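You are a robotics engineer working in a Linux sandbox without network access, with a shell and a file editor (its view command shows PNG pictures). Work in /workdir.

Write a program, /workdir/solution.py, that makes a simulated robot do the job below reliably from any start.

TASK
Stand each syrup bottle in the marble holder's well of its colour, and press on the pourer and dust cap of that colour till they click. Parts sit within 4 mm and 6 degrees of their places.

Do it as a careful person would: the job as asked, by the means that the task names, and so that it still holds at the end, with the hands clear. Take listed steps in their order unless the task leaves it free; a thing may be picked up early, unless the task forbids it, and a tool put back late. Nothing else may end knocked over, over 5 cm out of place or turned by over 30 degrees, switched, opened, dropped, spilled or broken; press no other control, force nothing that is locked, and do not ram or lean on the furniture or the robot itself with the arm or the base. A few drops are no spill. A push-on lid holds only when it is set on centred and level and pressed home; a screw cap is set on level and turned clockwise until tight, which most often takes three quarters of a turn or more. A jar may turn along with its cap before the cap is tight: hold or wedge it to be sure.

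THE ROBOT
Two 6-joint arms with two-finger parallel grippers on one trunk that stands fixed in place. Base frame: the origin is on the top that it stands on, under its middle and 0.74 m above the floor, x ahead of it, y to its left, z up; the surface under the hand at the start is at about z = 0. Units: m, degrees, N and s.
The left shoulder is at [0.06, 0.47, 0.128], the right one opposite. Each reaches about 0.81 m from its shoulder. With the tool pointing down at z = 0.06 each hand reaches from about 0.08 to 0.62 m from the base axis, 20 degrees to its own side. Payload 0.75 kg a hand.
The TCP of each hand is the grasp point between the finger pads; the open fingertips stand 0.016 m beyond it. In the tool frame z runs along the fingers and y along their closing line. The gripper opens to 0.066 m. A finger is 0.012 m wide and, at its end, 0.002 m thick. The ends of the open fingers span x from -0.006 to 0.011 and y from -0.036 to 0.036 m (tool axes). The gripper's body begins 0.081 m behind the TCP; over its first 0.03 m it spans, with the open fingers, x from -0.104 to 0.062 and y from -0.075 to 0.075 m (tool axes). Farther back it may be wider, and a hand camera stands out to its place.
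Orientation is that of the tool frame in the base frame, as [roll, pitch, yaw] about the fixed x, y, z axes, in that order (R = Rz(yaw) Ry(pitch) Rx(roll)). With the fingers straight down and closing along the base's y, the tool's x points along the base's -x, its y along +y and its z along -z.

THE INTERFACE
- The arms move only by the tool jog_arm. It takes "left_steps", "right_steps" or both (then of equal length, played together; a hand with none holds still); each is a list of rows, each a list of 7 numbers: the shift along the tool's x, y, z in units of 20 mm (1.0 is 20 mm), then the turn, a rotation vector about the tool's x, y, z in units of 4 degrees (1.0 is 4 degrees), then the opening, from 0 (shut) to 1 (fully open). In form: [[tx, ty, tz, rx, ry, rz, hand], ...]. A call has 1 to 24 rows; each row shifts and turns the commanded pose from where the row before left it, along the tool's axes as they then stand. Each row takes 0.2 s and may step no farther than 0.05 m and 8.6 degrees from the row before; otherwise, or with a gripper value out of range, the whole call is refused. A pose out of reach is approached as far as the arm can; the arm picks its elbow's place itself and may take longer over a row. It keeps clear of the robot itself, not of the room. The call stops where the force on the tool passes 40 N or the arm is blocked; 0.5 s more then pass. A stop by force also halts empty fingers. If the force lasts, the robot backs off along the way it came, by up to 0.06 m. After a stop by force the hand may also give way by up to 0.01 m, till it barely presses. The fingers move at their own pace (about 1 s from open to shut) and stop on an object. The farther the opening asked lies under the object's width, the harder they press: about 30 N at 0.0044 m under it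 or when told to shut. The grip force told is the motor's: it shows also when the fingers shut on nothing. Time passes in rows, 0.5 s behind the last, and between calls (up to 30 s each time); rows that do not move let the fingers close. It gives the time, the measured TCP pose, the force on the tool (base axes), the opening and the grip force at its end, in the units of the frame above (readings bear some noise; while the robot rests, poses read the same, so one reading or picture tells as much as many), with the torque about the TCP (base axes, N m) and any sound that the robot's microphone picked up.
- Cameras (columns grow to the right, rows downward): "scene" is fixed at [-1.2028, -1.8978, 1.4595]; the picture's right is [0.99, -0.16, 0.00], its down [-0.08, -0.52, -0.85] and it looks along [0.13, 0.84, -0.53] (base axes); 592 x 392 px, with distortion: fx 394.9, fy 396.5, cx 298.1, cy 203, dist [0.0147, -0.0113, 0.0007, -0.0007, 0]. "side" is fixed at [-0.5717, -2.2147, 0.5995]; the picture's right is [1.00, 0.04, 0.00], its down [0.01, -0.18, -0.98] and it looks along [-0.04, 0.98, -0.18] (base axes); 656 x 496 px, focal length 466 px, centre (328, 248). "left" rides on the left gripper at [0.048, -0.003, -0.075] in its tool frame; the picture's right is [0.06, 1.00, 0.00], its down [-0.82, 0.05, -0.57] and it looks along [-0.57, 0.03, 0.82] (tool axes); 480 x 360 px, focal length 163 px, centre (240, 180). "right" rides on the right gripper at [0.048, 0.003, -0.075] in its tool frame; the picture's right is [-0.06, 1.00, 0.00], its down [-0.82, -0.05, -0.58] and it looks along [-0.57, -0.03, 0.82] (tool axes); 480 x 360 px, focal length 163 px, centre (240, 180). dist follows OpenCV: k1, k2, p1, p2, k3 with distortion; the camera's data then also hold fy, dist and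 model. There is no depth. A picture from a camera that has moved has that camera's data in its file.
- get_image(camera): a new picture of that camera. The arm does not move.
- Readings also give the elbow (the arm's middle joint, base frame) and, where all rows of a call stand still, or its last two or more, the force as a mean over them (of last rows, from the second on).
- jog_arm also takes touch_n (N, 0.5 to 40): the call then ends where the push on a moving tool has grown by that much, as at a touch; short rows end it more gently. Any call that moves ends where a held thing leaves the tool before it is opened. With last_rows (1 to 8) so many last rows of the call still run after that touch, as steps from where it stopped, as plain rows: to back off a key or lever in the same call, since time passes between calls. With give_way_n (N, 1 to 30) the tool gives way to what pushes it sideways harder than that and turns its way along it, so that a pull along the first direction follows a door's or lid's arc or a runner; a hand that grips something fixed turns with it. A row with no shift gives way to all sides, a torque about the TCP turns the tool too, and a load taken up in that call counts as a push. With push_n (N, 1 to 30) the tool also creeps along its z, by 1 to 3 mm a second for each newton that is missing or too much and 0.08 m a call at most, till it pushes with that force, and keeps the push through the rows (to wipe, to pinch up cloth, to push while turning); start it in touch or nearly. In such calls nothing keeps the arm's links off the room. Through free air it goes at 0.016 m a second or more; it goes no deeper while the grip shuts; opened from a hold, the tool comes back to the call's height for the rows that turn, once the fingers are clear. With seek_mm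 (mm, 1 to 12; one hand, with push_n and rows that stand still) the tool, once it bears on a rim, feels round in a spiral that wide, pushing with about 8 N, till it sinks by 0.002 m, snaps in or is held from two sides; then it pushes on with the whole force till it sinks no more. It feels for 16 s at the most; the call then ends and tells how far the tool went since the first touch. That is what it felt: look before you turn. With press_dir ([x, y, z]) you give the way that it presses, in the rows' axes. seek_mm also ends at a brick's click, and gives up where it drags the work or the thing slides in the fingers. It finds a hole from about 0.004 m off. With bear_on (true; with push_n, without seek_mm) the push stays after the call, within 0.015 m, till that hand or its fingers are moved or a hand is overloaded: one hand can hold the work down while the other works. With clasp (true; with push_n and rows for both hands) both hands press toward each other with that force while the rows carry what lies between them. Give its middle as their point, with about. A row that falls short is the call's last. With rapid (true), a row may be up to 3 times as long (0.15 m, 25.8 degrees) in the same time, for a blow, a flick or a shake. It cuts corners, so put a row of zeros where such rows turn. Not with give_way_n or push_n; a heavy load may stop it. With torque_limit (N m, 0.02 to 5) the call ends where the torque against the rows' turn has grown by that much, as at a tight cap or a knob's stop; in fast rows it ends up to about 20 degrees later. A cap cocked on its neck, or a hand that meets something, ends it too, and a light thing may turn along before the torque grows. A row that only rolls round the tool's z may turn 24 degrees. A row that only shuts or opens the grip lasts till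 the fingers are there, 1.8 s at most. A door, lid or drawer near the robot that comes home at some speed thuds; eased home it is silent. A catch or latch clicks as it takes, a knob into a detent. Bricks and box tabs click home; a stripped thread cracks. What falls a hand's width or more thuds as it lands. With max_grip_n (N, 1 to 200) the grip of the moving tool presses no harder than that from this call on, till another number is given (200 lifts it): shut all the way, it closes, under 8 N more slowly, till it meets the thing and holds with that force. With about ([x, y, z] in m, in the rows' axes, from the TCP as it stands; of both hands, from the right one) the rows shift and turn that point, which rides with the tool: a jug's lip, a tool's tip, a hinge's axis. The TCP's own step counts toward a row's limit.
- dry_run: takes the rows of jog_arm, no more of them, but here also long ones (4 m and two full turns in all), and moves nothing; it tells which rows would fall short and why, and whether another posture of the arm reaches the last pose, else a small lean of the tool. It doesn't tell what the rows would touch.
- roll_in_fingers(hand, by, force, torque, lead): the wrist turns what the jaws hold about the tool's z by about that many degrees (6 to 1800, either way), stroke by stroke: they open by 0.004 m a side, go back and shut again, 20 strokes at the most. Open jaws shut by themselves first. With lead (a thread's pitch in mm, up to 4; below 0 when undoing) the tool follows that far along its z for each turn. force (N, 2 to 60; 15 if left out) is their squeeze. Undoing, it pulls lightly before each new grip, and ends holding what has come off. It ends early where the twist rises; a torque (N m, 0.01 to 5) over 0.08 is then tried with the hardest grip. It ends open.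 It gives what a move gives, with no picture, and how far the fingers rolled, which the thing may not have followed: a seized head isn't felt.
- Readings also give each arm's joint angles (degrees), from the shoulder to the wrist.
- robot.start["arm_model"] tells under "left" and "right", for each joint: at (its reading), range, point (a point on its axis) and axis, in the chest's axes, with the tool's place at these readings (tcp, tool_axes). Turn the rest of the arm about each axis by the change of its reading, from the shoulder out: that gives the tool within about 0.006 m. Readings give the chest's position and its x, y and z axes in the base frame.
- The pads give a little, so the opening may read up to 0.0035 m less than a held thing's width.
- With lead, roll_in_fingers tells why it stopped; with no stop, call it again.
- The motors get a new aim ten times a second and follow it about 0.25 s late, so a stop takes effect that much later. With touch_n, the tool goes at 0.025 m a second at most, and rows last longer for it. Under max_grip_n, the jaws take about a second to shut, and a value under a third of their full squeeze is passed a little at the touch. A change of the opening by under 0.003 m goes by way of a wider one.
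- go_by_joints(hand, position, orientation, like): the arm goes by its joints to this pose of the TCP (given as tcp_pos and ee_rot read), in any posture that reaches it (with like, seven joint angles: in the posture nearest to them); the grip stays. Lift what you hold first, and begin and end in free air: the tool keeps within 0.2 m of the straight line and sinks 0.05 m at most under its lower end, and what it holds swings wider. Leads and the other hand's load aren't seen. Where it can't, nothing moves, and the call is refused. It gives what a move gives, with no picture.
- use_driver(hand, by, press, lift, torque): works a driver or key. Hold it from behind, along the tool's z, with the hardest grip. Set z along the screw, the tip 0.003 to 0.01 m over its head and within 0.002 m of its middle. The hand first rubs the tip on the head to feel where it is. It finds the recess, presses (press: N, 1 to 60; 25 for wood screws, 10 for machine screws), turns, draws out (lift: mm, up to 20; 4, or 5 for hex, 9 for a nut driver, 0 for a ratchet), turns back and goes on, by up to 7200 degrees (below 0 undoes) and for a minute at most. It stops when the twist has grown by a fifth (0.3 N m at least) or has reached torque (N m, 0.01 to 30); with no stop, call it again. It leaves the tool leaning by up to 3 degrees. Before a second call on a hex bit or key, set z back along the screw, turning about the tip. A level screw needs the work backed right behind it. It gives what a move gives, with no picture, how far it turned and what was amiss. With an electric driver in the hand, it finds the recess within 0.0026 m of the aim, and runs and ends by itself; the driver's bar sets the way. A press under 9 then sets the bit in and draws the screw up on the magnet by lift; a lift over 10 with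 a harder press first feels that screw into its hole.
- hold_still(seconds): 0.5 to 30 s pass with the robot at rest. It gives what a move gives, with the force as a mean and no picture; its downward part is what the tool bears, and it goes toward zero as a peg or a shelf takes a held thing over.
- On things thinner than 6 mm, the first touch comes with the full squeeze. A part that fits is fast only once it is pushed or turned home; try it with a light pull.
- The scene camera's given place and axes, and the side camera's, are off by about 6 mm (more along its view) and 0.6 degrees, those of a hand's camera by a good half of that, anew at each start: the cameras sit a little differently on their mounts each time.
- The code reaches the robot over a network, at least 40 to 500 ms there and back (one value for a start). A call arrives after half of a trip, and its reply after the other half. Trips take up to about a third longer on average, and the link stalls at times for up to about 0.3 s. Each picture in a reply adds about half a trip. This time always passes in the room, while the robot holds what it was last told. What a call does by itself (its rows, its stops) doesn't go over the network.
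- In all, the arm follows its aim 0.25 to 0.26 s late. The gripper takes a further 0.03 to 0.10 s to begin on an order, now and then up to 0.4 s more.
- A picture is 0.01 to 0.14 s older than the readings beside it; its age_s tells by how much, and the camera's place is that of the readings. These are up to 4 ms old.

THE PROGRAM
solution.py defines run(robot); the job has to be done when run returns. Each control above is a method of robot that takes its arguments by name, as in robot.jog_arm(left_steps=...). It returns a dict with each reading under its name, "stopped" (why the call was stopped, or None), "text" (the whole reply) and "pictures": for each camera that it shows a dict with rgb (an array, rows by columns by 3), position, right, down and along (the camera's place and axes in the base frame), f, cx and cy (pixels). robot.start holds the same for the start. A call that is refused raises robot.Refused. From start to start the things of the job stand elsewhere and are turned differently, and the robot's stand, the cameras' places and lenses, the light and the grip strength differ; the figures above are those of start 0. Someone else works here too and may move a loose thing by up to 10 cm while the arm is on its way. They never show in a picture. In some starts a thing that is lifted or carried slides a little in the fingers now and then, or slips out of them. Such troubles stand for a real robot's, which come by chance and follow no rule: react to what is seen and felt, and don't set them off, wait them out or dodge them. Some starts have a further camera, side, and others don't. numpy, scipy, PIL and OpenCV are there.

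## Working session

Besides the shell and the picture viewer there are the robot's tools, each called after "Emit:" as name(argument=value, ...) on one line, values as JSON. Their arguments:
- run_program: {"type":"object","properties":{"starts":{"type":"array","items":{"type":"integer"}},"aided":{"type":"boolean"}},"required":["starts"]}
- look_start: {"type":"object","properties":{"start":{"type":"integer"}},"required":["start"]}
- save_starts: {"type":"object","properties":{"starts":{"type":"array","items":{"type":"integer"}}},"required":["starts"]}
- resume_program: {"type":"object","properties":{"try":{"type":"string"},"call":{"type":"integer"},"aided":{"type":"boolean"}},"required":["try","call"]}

Start 0 reads:
t: 0.0
left_tcp_pos: [0.3139, 0.162, 0.2231]
left_ee_rot: [179.0, -0.8, 179.8]
left_wrist_force: [0.8, 0.1, -0.6]
left_moment: [-0.01, 0.0, 0.04]
left_grip_width: 0.0661
left_finger_force: 0.1
left_joint angles: [50.5, 8.6, 0.0, 80.0, 0.0, 92.7, 50.2]
left_elbow: [0.1261, 0.39, 0.416]
right_tcp_pos: [0.312, -0.1668, 0.2743]
right_ee_rot: [-179.3, -0.7, -179.6]
right_wrist_force: [0.7, 0.2, -0.2]
right_moment: [-0.03, 0.02, -0.02]
right_grip_width: 0.0661
right_finger_force: 0.0
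right_joint angles: [50.2, 8.5, 0.0, 70.3, 0.1, 102.2, 49.9]
right_elbow: [0.126, -0.3909, 0.416]
chest position: [0.0, -0.0001, 0.1281]
chest axes: [[1.0, 0.0004, 0.0], [-0.0004, 1.0, 0.0], [0.0, 0.0, 1.0]]
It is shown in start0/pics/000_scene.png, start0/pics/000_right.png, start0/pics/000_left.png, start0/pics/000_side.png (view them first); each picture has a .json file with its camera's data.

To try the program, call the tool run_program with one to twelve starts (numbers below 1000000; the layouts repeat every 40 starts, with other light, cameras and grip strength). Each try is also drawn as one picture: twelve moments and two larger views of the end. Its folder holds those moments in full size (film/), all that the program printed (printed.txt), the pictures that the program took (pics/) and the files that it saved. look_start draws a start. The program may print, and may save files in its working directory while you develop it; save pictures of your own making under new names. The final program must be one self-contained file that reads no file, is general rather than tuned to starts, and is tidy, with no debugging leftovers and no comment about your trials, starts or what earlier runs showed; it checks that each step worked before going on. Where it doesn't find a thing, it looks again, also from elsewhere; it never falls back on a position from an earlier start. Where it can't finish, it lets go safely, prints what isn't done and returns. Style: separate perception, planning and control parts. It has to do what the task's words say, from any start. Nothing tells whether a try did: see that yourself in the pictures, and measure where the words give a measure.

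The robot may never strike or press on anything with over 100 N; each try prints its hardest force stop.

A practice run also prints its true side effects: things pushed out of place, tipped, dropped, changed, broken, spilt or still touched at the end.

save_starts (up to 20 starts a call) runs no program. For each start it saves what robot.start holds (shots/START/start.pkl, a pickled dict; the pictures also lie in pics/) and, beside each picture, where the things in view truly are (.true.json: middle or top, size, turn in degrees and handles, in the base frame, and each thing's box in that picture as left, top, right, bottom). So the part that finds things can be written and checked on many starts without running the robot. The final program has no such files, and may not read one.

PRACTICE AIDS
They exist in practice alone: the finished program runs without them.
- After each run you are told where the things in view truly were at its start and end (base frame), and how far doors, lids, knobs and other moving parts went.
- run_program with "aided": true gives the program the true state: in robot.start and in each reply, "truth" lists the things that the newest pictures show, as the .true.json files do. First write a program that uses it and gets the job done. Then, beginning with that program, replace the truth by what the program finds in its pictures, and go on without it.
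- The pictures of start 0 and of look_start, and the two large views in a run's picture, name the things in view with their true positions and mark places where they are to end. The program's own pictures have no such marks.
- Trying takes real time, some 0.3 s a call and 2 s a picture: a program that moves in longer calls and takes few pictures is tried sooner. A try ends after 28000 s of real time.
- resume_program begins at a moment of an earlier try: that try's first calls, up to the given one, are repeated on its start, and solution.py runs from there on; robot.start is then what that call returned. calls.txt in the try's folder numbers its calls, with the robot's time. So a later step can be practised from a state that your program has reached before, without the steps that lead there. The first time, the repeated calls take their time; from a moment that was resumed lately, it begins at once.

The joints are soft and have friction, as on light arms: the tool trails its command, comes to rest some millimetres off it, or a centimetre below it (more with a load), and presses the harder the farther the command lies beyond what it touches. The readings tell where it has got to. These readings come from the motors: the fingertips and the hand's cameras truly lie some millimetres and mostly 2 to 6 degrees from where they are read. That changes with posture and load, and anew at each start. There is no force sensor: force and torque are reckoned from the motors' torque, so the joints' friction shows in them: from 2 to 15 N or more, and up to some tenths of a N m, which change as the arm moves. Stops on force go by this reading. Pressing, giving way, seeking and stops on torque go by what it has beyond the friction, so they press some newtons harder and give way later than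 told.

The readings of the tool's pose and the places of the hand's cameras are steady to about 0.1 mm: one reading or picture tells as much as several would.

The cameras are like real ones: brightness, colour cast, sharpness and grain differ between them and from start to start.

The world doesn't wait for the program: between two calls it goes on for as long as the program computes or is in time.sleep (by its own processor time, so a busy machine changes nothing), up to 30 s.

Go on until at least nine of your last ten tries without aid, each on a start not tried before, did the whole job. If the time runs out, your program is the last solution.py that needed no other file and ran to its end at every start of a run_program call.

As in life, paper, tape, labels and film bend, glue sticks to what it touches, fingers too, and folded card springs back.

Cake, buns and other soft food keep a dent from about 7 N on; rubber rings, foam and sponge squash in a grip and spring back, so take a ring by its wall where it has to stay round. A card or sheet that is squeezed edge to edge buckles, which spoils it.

```bash
cd /workdir; ls -laR . | head -60; cat start0/pics/*.json; nproc; free -g; python3 -c "import cv2, scipy, numpy; print(cv2.__version__, scipy.__version__, numpy.__version__)"; pip list 2>/dev/null
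```

```text
.:
total 16
drwxr-xr-x  4 agent agent 4096 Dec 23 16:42 .
drwxr-xr-x 22 root  root  4096 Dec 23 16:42 ..
drwxr-xr-x  2 agent agent 4096 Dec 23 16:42 pics
drwxr-xr-x  3 agent agent 4096 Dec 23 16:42 start0

./pics:
total 8
drwxr-xr-x 2 agent agent 4096 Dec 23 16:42 .
drwxr-xr-x 4 agent agent 4096 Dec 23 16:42 ..

./start0:
total 12
drwxr-xr-x 3 agent agent 4096 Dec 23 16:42 .
drwxr-xr-x 4 agent agent 4096 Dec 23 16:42 ..
drwxr-xr-x 2 agent agent 4096 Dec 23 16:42 pics

./start0/pics:
total 1136
drwxr-xr-x 2 agent agent   4096 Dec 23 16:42 .
drwxr-xr-x 3 agent agent   4096 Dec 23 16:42 ..
-rw-r--r-- 1 agent agent    198 Jan  1  1970 000_left.json
-rw-r--r-- 1 agent agent 234177 Jan  1  1970 000_left.png
-rw-r--r-- 1 agent agent    199 Jan  1  1970 000_right.json
-rw-r--r-- 1 agent agent 230245 Jan  1  1970 000_right.png
-rw-r--r-- 1 agent agent    278 Jan  1  1970 000_scene.json
-rw-r--r-- 1 agent agent 296094 Jan  1  1970 000_scene.png
-rw-r--r-- 1 agent agent    197 Jan  1  1970 000_side.json
-rw-r--r-- 1 agent agent 365896 Jan  1  1970 000_side.png
{"position": [0.2676, 0.1576, 0.2993], "right": [-0.0547, 0.9984, 0.0168], "down": [0.8261, 0.0359, 0.5624], "along": [0.5608, 0.0446, -0.8267], "f": 163.1, "cx": 240.0, "cy": 180.0, "age_s": 0.022}{"position": [0.2639, -0.164, 0.3489], "right": [0.054, 0.9984, -0.0144], "down": [0.8246, -0.0365, 0.5644], "along": [0.5631, -0.0424, -0.8253], "f": 163.1, "cx": 240.0, "cy": 180.0, "age_s": 0.024}{"position": [-1.2028, -1.8978, 1.4595], "right": [0.9877, -0.1562, 0.0], "down": [-0.083, -0.5245, -0.8473], "along": [0.1324, 0.8369, -0.5311], "f": 394.9, "cx": 298.1, "cy": 203.0, "fy": 396.5, "dist": [0.0147, -0.0113, 0.0007, -0.0007, 0], "model": "radial", "age_s": 0.087}{"position": [-0.5717, -2.2147, 0.5995], "right":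 [0.999, 0.045, 0.0], "down": [0.0079, -0.1756, -0.9844], "along": [-0.0443, 0.9834, -0.1758], "f": 466.3, "cx": 328.0, "cy": 248.0, "age_s": 0.102}2
               total        used        free      shared  buff/cache   available
Mem:               3           0           3           0           0           3
Swap:              0           0           0
4.12.0 1.16.1 2.3.5
```

View /workdir/start0/pics/000_scene.png

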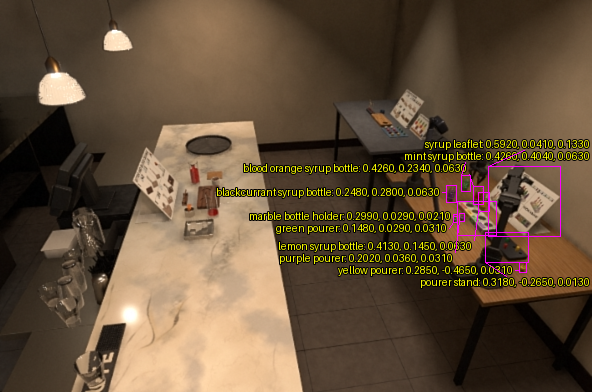

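View /workdir/start0/pics/000_right.png

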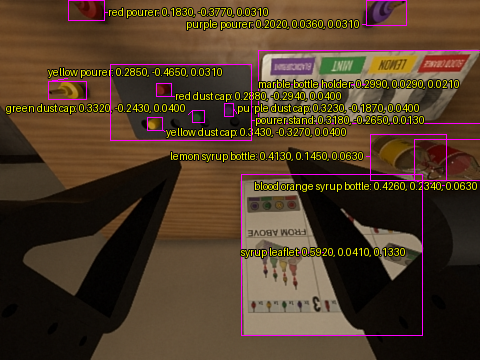

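View /workdir/start0/pics/000_left.png

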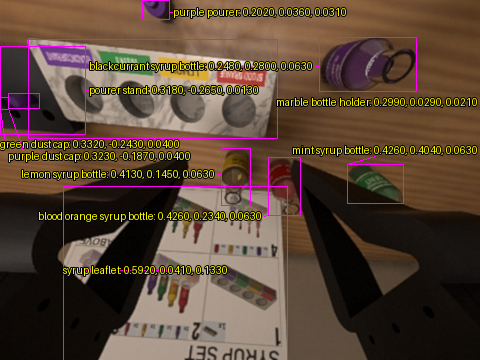

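View /workdir/start0/pics/000_side.png

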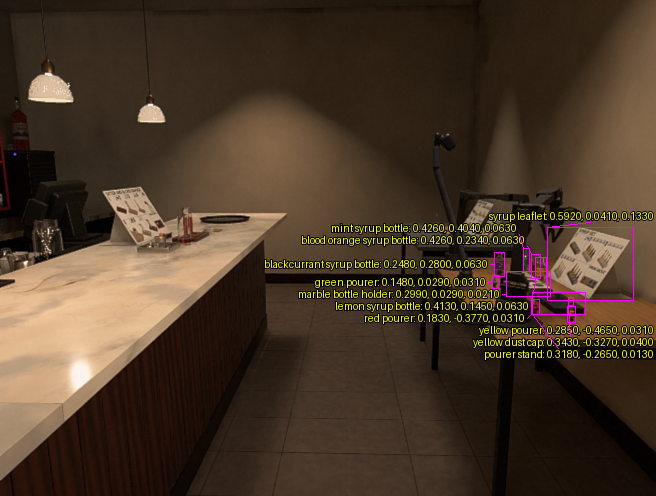

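Emit:
save_starts(starts=[0,1,2,3,4,5,6,7,8,9,10,11,12,13,14,15,16,17,18,19])

```text
shots/0: start.pkl, pics/000_scene.true.json, pics/000_right.true.json, pics/000_left.true.json, pics/000_side.true.json
shots/1: start.pkl, pics/000_scene.true.json, pics/000_right.true.json, pics/000_left.true.json, pics/000_side.true.json
shots/2: start.pkl, pics/000_scene.true.json, pics/000_right.true.json, pics/000_left.true.json, pics/000_side.true.json
shots/3: start.pkl, pics/000_scene.true.json, pics/000_right.true.json, pics/000_left.true.json, pics/000_side.true.json
shots/4: start.pkl, pics/000_scene.true.json, pics/000_right.true.json, pics/000_left.true.json, pics/000_side.true.json
shots/5: start.pkl, pics/000_scene.true.json, pics/000_right.true.json, pics/000_left.true.json, pics/000_side.true.json
shots/6: start.pkl, pics/000_scene.true.json, pics/000_right.true.json, pics/000_left.true.json, pics/000_side.true.json
shots/7: start.pkl, pics/000_scene.true.json, pics/000_right.true.json, pics/000_left.true.json, pics/000_side.true.json
shots/8: start.pkl, pics/000_scene.true.json, pics/000_right.true.json, pics/000_left.true.json, pics/000_side.true.json
shots/9: start.pkl, pics/000_scene.true.json, pics/000_right.true.json, pics/000_left.true.json, pics/000_side.true.json
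shots/10: start.pkl, pics/000_scene.true.json, pics/000_right.true.json, pics/000_left.true.json, pics/000_side.true.json
shots/11: start.pkl, pics/000_scene.true.json, pics/000_right.true.json, pics/000_left.true.json, pics/000_side.true.json
shots/12: start.pkl, pics/000_scene.true.json, pics/000_right.true.json, pics/000_left.true.json, pics/000_side.true.json
shots/13: start.pkl, pics/000_scene.true.json, pics/000_right.true.json, pics/000_left.true.json, pics/000_side.true.json
shots/14: start.pkl, pics/000_scene.true.json, pics/000_right.true.json, pics/000_left.true.json, pics/000_side.true.json
shots/15: start.pkl, pics/000_scene.true.json, pics/000_right.true.json, pics/000_left.true.json, pics/000_side.true.json
shots/16: start.pkl, pics/000_scene.true.json, pics/000_right.true.json, pics/000_left.true.json, pics/000_side.true.json
shots/17: start.pkl, pics/000_scene.true.json, pics/000_right.true.json, pics/000_left.true.json, pics/000_side.true.json
shots/18: start.pkl, pics/000_scene.true.json, pics/000_right.true.json, pics/000_left.true.json, pics/000_side.true.json
shots/19: start.pkl, pics/000_scene.true.json, pics/000_right.true.json, pics/000_left.true.json, pics/000_side.true.json
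```

Emit:
look_start(start=1)

```text
t: 0.0
left_tcp_pos: [0.2873, 0.0128, 0.2217]
left_ee_rot: [178.9, -0.6, 179.6]
left_wrist_force: [0.7, -0.2, 0.2]
left_moment: [0.01, 0.01, -0.04]
left_grip_width: 0.0659
left_finger_force: 0.0
left_joint angles: [63.5, 37.3, 0.0, 35.1, 0.1, 108.9, 63.1]
left_elbow: [0.1619, 0.265, 0.3311]
right_tcp_pos: [0.3563, -0.4286, 0.3078]
right_ee_rot: [-179.8, -1.0, 180.0]
right_wrist_force: [-0.2, 0.6, -0.4]
right_moment: [-0.03, -0.03, 0.03]
right_grip_width: 0.0659
right_finger_force: 0.0
right_joint angles: [8.0, -9.0, 0.0, 84.8, 0.0, 105.3, 7.9]
right_elbow: [0.072, -0.468, 0.434]
chest position: [0.0001, 0.0001, 0.1281]
chest axes: [[1.0, 0.0004, 0.0], [-0.0004, 1.0, 0.0], [0.0, 0.0, 1.0]]
pictures: runs/002_start1/pics/000_scene.png, runs/002_start1/pics/000_right.png, runs/002_start1/pics/000_left.png, runs/002_start1/pics/000_side.png
```

Emit:
save_starts(starts=[20,21,22,23,24,25,26,27,28,29,30,31,32,33,34,35,36,37,38,39])

```text
shots/20: start.pkl, pics/000_scene.true.json, pics/000_right.true.json, pics/000_left.true.json, pics/000_side.true.json
shots/21: start.pkl, pics/000_scene.true.json, pics/000_right.true.json, pics/000_left.true.json, pics/000_side.true.json
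shots/22: start.pkl, pics/000_scene.true.json, pics/000_right.true.json, pics/000_left.true.json, pics/000_side.true.json
shots/23: start.pkl, pics/000_scene.true.json, pics/000_right.true.json, pics/000_left.true.json, pics/000_side.true.json
shots/24: start.pkl, pics/000_scene.true.json, pics/000_right.true.json, pics/000_left.true.json, pics/000_side.true.json
shots/25: start.pkl, pics/000_scene.true.json, pics/000_right.true.json, pics/000_left.true.json, pics/000_side.true.json
shots/26: start.pkl, pics/000_scene.true.json, pics/000_right.true.json, pics/000_left.true.json, pics/000_side.true.json
shots/27: start.pkl, pics/000_scene.true.json, pics/000_right.true.json, pics/000_left.true.json, pics/000_side.true.json
shots/28: start.pkl, pics/000_scene.true.json, pics/000_right.true.json, pics/000_left.true.json, pics/000_side.true.json
shots/29: start.pkl, pics/000_scene.true.json, pics/000_right.true.json, pics/000_left.true.json, pics/000_side.true.json
shots/30: start.pkl, pics/000_scene.true.json, pics/000_right.true.json, pics/000_left.true.json, pics/000_side.true.json
shots/31: start.pkl, pics/000_scene.true.json, pics/000_right.true.json, pics/000_left.true.json, pics/000_side.true.json
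shots/32: start.pkl, pics/000_scene.true.json, pics/000_right.true.json, pics/000_left.true.json, pics/000_side.true.json
shots/33: start.pkl, pics/000_scene.true.json, pics/000_right.true.json, pics/000_left.true.json, pics/000_side.true.json
shots/34: start.pkl, pics/000_scene.true.json, pics/000_right.true.json, pics/000_left.true.json, pics/000_side.true.json
shots/35: start.pkl, pics/000_scene.true.json, pics/000_right.true.json, pics/000_left.true.json, pics/000_side.true.json
shots/36: start.pkl, pics/000_scene.true.json, pics/000_right.true.json, pics/000_left.true.json, pics/000_side.true.json
shots/37: start.pkl, pics/000_scene.true.json, pics/000_right.true.json, pics/000_left.true.json, pics/000_side.true.json
shots/38: start.pkl, pics/000_scene.true.json, pics/000_right.true.json, pics/000_left.true.json, pics/000_side.true.json
shots/39: start.pkl, pics/000_scene.true.json, pics/000_right.true.json, pics/000_left.true.json, pics/000_side.true.json
```

```bash
cd /workdir; ls shots/0 shots/0/pics; for c in scene right left; do cat shots/0/pics/000_$c.true.json; echo; done; python3 -c "
import pickle
d=pickle.load(open('shots/0/start.pkl','rb'))
for k,v in d.items():
    if k=='pictures':
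        for c,p in v.items(): print(c,{a:(b if a!='rgb' else b.shape) for a,b in p.items()})
    else: print(k,':',v)
"
```

```text
shots/0:
pics
start.pkl

shots/0/pics:
000_left.json
000_left.png
000_left.true.json
000_right.json
000_right.png
000_right.true.json
000_scene.json
000_scene.png
000_scene.true.json
000_side.json
000_side.png
000_side.true.json
{"time_s": 0.0, "things": [{"name": "marble bottle holder", "centre": [0.299, 0.029, 0.021], "size": [0.32, 0.1, 0.042], "yaw": -91.0, "tilt": 0, "foot_top_z": [0.0, 0.042], "box": [457, 201, 496, 235]}, {"name": "blood orange syrup bottle", "centre": [0.426, 0.234, 0.063], "size": [0.048, 0.048, 0.125], "yaw": -146.0, "tilt": 0, "foot_top_z": [0.0, 0.125], "box": [473, 186, 483, 204]}, {"name": "lemon syrup bottle", "centre": [0.413, 0.145, 0.063], "size": [0.048, 0.048, 0.125], "yaw": 68.0, "tilt": 0, "foot_top_z": [0.0, 0.125], "box": [478, 192, 489, 211]}, {"name": "mint syrup bottle", "centre": [0.426, 0.404, 0.063], "size": [0.048, 0.048, 0.125], "yaw": 124.0, "tilt": 0, "foot_top_z": [0.0, 0.125], "box": [461, 175, 470, 191]}, {"name": "blackcurrant syrup bottle", "centre": [0.248, 0.28, 0.063], "size": [0.048, 0.048, 0.125], "yaw": 36.0, "tilt": 0, "foot_top_z": [0.0, 0.125], "box": [446, 185, 456, 202]}, {"name": "red pourer", "centre": [0.183, -0.377, 0.031], "size": [0.027, 0.027, 0.062], "yaw": 19.0, "tilt": 0, "foot_top_z": [0.0, 0.062]}, {"name": "red dust cap", "centre": [0.288, -0.294, 0.04], "size": [0.016, 0.016, 0.027], "yaw": 90.0, "tilt": 0, "foot_top_z": [0.026, 0.053]}, {"name": "yellow pourer", "centre": [0.285, -0.465, 0.031], "size": [0.027, 0.027, 0.062], "yaw": 133.0, "tilt": 0, "foot_top_z": [0.0, 0.062], "box": [519, 262, 526, 272]}, {"name": "yellow dust cap", "centre": [0.343, -0.327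, 0.04], "size": [0.016, 0.016, 0.027], "yaw": 35.0, "tilt": 0, "foot_top_z": [0.026, 0.053]}, {"name": "green pourer", "centre": [0.148, 0.029, 0.031], "size": [0.027, 0.027, 0.062], "yaw": -144.0, "tilt": 0, "foot_top_z": [0.0, 0.062], "box": [453, 214, 457, 222]}, {"name": "green dust cap", "centre": [0.332, -0.243, 0.04], "size": [0.016, 0.016, 0.027], "yaw": -87.0, "tilt": 0, "foot_top_z": [0.026, 0.053]}, {"name": "purple pourer", "centre": [0.202, 0.036, 0.031], "size": [0.027, 0.027, 0.062], "yaw": 22.0, "tilt": 0, "foot_top_z": [0.0, 0.062], "box": [459, 213, 464, 221]}, {"name": "purple dust cap", "centre": [0.323, -0.187, 0.04], "size": [0.016, 0.016, 0.027], "yaw": 11.0, "tilt": 0, "foot_top_z": [0.026, 0.053]}, {"name": "pourer stand", "centre": [0.318, -0.265, 0.013], "size": [0.235, 0.12, 0.026], "yaw": -90.0, "tilt": 0, "foot_top_z": [0.0, 0.026], "box": [485, 232, 528, 262]}, {"name": "syrup leaflet", "centre": [0.592, 0.041, 0.133], "size": [0.42, 0.193, 0.265], "yaw": -89.0, "tilt": 0, "foot_top_z": [0.0, 0.265], "box": [488, 166, 560, 236]}]}
{"time_s": 0.0, "things": [{"name": "marble bottle holder", "centre": [0.299, 0.029, 0.021], "size": [0.32, 0.1, 0.042], "yaw": -91.0, "tilt": 0, "foot_top_z": [0.0, 0.042], "box": [258, 50, 480, 123]}, {"name": "blood orange syrup bottle", "centre": [0.426, 0.234, 0.063], "size": [0.048, 0.048, 0.125], "yaw": -146.0, "tilt": 0, "foot_top_z": [0.0, 0.125], "box": [414, 139, 480, 180]}, {"name": "lemon syrup bottle", "centre": [0.413, 0.145, 0.063], "size": [0.048, 0.048, 0.125], "yaw": 68.0, "tilt": 0, "foot_top_z": [0.0, 0.125], "box": [370, 134, 446, 180]}, {"name": "mint syrup bottle", "centre": [0.426, 0.404, 0.063], "size": [0.048, 0.048, 0.125], "yaw": 124.0, "tilt": 0, "foot_top_z": [0.0, 0.125]}, {"name":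 "blackcurrant syrup bottle", "centre": [0.248, 0.28, 0.063], "size": [0.048, 0.048, 0.125], "yaw": 36.0, "tilt": 0, "foot_top_z": [0.0, 0.125]}, {"name": "red pourer", "centre": [0.183, -0.377, 0.031], "size": [0.027, 0.027, 0.062], "yaw": 19.0, "tilt": 0, "foot_top_z": [0.0, 0.062], "box": [68, 0, 104, 20]}, {"name": "red dust cap", "centre": [0.288, -0.294, 0.04], "size": [0.016, 0.016, 0.027], "yaw": 90.0, "tilt": 0, "foot_top_z": [0.026, 0.053], "box": [156, 83, 171, 96]}, {"name": "yellow pourer", "centre": [0.285, -0.465, 0.031], "size": [0.027, 0.027, 0.062], "yaw": 133.0, "tilt": 0, "foot_top_z": [0.0, 0.062], "box": [48, 81, 86, 99]}, {"name": "yellow dust cap", "centre": [0.343, -0.327, 0.04], "size": [0.016, 0.016, 0.027], "yaw": 35.0, "tilt": 0, "foot_top_z": [0.026, 0.053], "box": [147, 117, 162, 130]}, {"name": "green pourer", "centre": [0.148, 0.029, 0.031], "size": [0.027, 0.027, 0.062], "yaw": -144.0, "tilt": 0, "foot_top_z": [0.0, 0.062]}, {"name": "green dust cap", "centre": [0.332, -0.243, 0.04], "size": [0.016, 0.016, 0.027], "yaw": -87.0, "tilt": 0, "foot_top_z": [0.026, 0.053], "box": [192, 110, 204, 122]}, {"name": "purple pourer", "centre": [0.202, 0.036, 0.031], "size": [0.027, 0.027, 0.062], "yaw": 22.0, "tilt": 0, "foot_top_z": [0.0, 0.062], "box": [366, 0, 406, 25]}, {"name": "purple dust cap", "centre": [0.323, -0.187, 0.04], "size": [0.016, 0.016, 0.027], "yaw": 11.0, "tilt": 0, "foot_top_z": [0.026, 0.053], "box": [224, 103, 233, 116]}, {"name": "pourer stand", "centre": [0.318, -0.265, 0.013], "size": [0.235, 0.12, 0.026], "yaw": -90.0, "tilt": 0, "foot_top_z": [0.0, 0.026], "box": [110, 64, 251, 140]}, {"name": "syrup leaflet", "centre": [0.592, 0.041, 0.133], "size": [0.42, 0.193, 0.265], "yaw": -89.0, "tilt": 0, "foot_top_z": [0.0, 0.265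], "box": [241, 174, 422, 335]}]}
{"time_s": 0.0, "things": [{"name": "marble bottle holder", "centre": [0.299, 0.029, 0.021], "size": [0.32, 0.1, 0.042], "yaw": -91.0, "tilt": 0, "foot_top_z": [0.0, 0.042], "box": [28, 39, 277, 138]}, {"name": "blood orange syrup bottle", "centre": [0.426, 0.234, 0.063], "size": [0.048, 0.048, 0.125], "yaw": -146.0, "tilt": 0, "foot_top_z": [0.0, 0.125], "box": [268, 157, 300, 215]}, {"name": "lemon syrup bottle", "centre": [0.413, 0.145, 0.063], "size": [0.048, 0.048, 0.125], "yaw": 68.0, "tilt": 0, "foot_top_z": [0.0, 0.125], "box": [221, 148, 250, 205]}, {"name": "mint syrup bottle", "centre": [0.426, 0.404, 0.063], "size": [0.048, 0.048, 0.125], "yaw": 124.0, "tilt": 0, "foot_top_z": [0.0, 0.125], "box": [347, 164, 403, 203]}, {"name": "blackcurrant syrup bottle", "centre": [0.248, 0.28, 0.063], "size": [0.048, 0.048, 0.125], "yaw": 36.0, "tilt": 0, "foot_top_z": [0.0, 0.125], "box": [319, 37, 416, 91]}, {"name": "red pourer", "centre": [0.183, -0.377, 0.031], "size": [0.027, 0.027, 0.062], "yaw": 19.0, "tilt": 0, "foot_top_z": [0.0, 0.062]}, {"name": "red dust cap", "centre": [0.288, -0.294, 0.04], "size": [0.016, 0.016, 0.027], "yaw": 90.0, "tilt": 0, "foot_top_z": [0.026, 0.053]}, {"name": "yellow pourer", "centre": [0.285, -0.465, 0.031], "size": [0.027, 0.027, 0.062], "yaw": 133.0, "tilt": 0, "foot_top_z": [0.0, 0.062]}, {"name": "yellow dust cap", "centre": [0.343, -0.327, 0.04], "size": [0.016, 0.016, 0.027], "yaw": 35.0, "tilt": 0, "foot_top_z": [0.026, 0.053]}, {"name": "green pourer", "centre": [0.148, 0.029, 0.031], "size": [0.027, 0.027, 0.062], "yaw": -144.0, "tilt": 0, "foot_top_z": [0.0, 0.062]}, {"name": "green dust cap", "centre": [0.332, -0.243, 0.04], "size": [0.016, 0.016, 0.027], "yaw": -87.0, "tilt": 0, "foot_top_z":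 [0.026, 0.053], "box": [0, 97, 8, 109]}, {"name": "purple pourer", "centre": [0.202, 0.036, 0.031], "size": [0.027, 0.027, 0.062], "yaw": 22.0, "tilt": 0, "foot_top_z": [0.0, 0.062], "box": [142, 0, 169, 19]}, {"name": "purple dust cap", "centre": [0.323, -0.187, 0.04], "size": [0.016, 0.016, 0.027], "yaw": 11.0, "tilt": 0, "foot_top_z": [0.026, 0.053], "box": [8, 93, 39, 108]}, {"name": "pourer stand", "centre": [0.318, -0.265, 0.013], "size": [0.235, 0.12, 0.026], "yaw": -90.0, "tilt": 0, "foot_top_z": [0.0, 0.026], "box": [0, 46, 85, 134]}, {"name": "syrup leaflet", "centre": [0.592, 0.041, 0.133], "size": [0.42, 0.193, 0.265], "yaw": -89.0, "tilt": 0, "foot_top_z": [0.0, 0.265], "box": [63, 186, 287, 360]}]}
stopped : None
text : t: 0.0
left_tcp_pos: [0.3139, 0.162, 0.2231]
left_ee_rot: [179.0, -0.8, 179.8]
left_wrist_force: [0.8, 0.1, -0.6]
left_moment: [-0.01, 0.0, 0.04]
left_grip_width: 0.0661
left_finger_force: 0.1
left_joint angles: [50.5, 8.6, 0.0, 80.0, 0.0, 92.7, 50.2]
left_elbow: [0.1261, 0.39, 0.416]
right_tcp_pos: [0.312, -0.1668, 0.2743]
right_ee_rot: [-179.3, -0.7, -179.6]
right_wrist_force: [0.7, 0.2, -0.2]
right_moment: [-0.03, 0.02, -0.02]
right_grip_width: 0.0661
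right_finger_force: 0.0
right_joint angles: [50.2, 8.5, 0.0, 70.3, 0.1, 102.2, 49.9]
right_elbow: [0.126, -0.3909, 0.416]
chest position: [0.0, -0.0001, 0.1281]
chest axes: [[1.0, 0.0004, 0.0], [-0.0004, 1.0, 0.0], [0.0, 0.0, 1.0]]
t : 0.0
left_tcp_pos : [0.3139, 0.162, 0.2231]
left_ee_rot : [179.0, -0.8, 179.8]
left_wrist_force : [0.8, 0.1, -0.6]
left_moment : [-0.01, 0.0, 0.04]
left_grip_width : 0.0661
left_finger_force : 0.1
left_joint angles : [50.5, 8.6, 0.0, 80.0, 0.0, 92.7, 50.2]
left_elbow : [0.1261, 0.39, 0.416]
right_tcp_pos : [0.312, -0.1668, 0.2743]
right_ee_rot : [-179.3, -0.7, -179.6]
right_wrist_force : [0.7, 0.2, -0.2]
right_moment : [-0.03, 0.02, -0.02]
right_grip_width : 0.0661
right_finger_force : 0.0
right_joint angles : [50.2, 8.5, 0.0, 70.3, 0.1, 102.2, 49.9]
right_elbow : [0.126, -0.3909, 0.416]
chest position : [0.0, -0.0001, 0.1281]
chest axes : [[1.0, 0.0004, 0.0], [-0.0004, 1.0, 0.0], [0.0, 0.0, 1.0]]
scene {'position': array([-1.2028, -1.8978,  1.4595]), 'right': array([ 0.9877, -0.1562,  0.    ]), 'down': array([-0.083 , -0.5245, -0.8473]), 'along': array([ 0.1324,  0.8369, -0.5311]), 'f': 394.9, 'cx': 298.1, 'cy': 203.0, 'fy': 396.5, 'dist': array([ 0.0147, -0.0113,  0.0007, -0.0007,  0.    ]), 'model': 'radial', 'age_s': 0.087, 'rgb': (392, 592, 3)}
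right {'position': array([ 0.2639, -0.164 ,  0.3489]), 'right': array([ 0.054 ,  0.9984, -0.0144]), 'down': array([ 0.8246, -0.0365,  0.5644]), 'along': array([ 0.5631, -0.0424, -0.8253]), 'f': 163.1, 'cx': 240.0, 'cy': 180.0, 'age_s': 0.024, 'rgb': (360, 480, 3)}
left {'position': array([0.2676, 0.1576, 0.2993]), 'right': array([-0.0547,  0.9984,  0.0168]), 'down': array([0.8261, 0.0359, 0.5624]), 'along': array([ 0.5608,  0.0446, -0.8267]), 'f': 163.1, 'cx': 240.0, 'cy': 180.0, 'age_s': 0.022, 'rgb': (360, 480, 3)}
side {'position': array([-0.5717, -2.2147,  0.5995]), 'right': array([0.999, 0.045, 0.   ]), 'down': array([ 0.0079, -0.1756, -0.9844]), 'along': array([-0.0443,  0.9834, -0.1758]), 'f': 466.3, 'cx': 328.0, 'cy': 248.0, 'age_s': 0.102, 'rgb': (496, 656, 3)}
arm_model : {'left': {'at': [50.49, 8.62, 0.0, 80.0, 0.03, 92.67, 50.2], 'range': [[-175.0, 175.0], [-104.0, 70.0], [0.0, 0.0], [2.0, 178.0], [-175.0, 175.0], [-105.0, 126.0], [-175.0, 175.0]], 'point': [[0.06, 0.47, -0.048], [0.06, 0.47, 0.0], [0.06, 0.47, 0.0], [0.1261, 0.3899, 0.2877], [0.2533, 0.2356, 0.2925], [0.3169, 0.1585, 0.295], [0.3153, 0.1603, 0.1902]], 'axis': [[0.0, 0.0, -1.0], [0.7715, 0.6362, 0.0], [0.0, 0.0, 0.0], [0.7715, 0.6362, 0.0], [-0.636, 0.7713, -0.0241], [0.7715, 0.6362, -0.0006], [0.0147, -0.017, 0.9997]], 'slides': [False, False, False, False, False, False, False], 'tcp': [0.314, 0.1619, 0.0953], 'tool_axes': [[-0.9999, 0.0042, 0.014], [0.0044, 0.9998, 0.0169], [-0.0139, 0.017, -0.9998]]}, 'right': {'at': [50.24, 8.51, 0.0, 70.3, 0.07, 102.18, 49.87], 'range': [[-175.0, 175.0], [-104.0, 70.0], [0.0, 0.0], [2.0, 178.0], [-175.0, 175.0], [-105.0, 126.0], [-175.0, 175.0]], 'point': [[0.06, -0.47, -0.048], [0.06, -0.47, 0.0], [0.06, -0.47, 0.0], [0.1261, -0.3906, 0.2879], [0.2515,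 -0.2397, 0.3267], [0.3143, -0.1643, 0.3461], [0.313, -0.1656, 0.2414]], 'axis': [[0.0, 0.0, 1.0], [-0.7688, 0.6395, 0.0], [0.0, 0.0, 0.0], [-0.7688, 0.6395, 0.0], [0.6274, 0.7542, 0.1939], [-0.7689, 0.6393, 0.0012], [-0.0121, -0.0126, -0.9998]], 'slides': [False, False, False, False, False, False, False], 'tcp': [0.3119, -0.1668, 0.1464], 'tool_axes': [[-0.9999, -0.006, 0.0114], [-0.0061, 0.9999, -0.0125], [-0.0113, -0.0126, -0.9999]]}}
```

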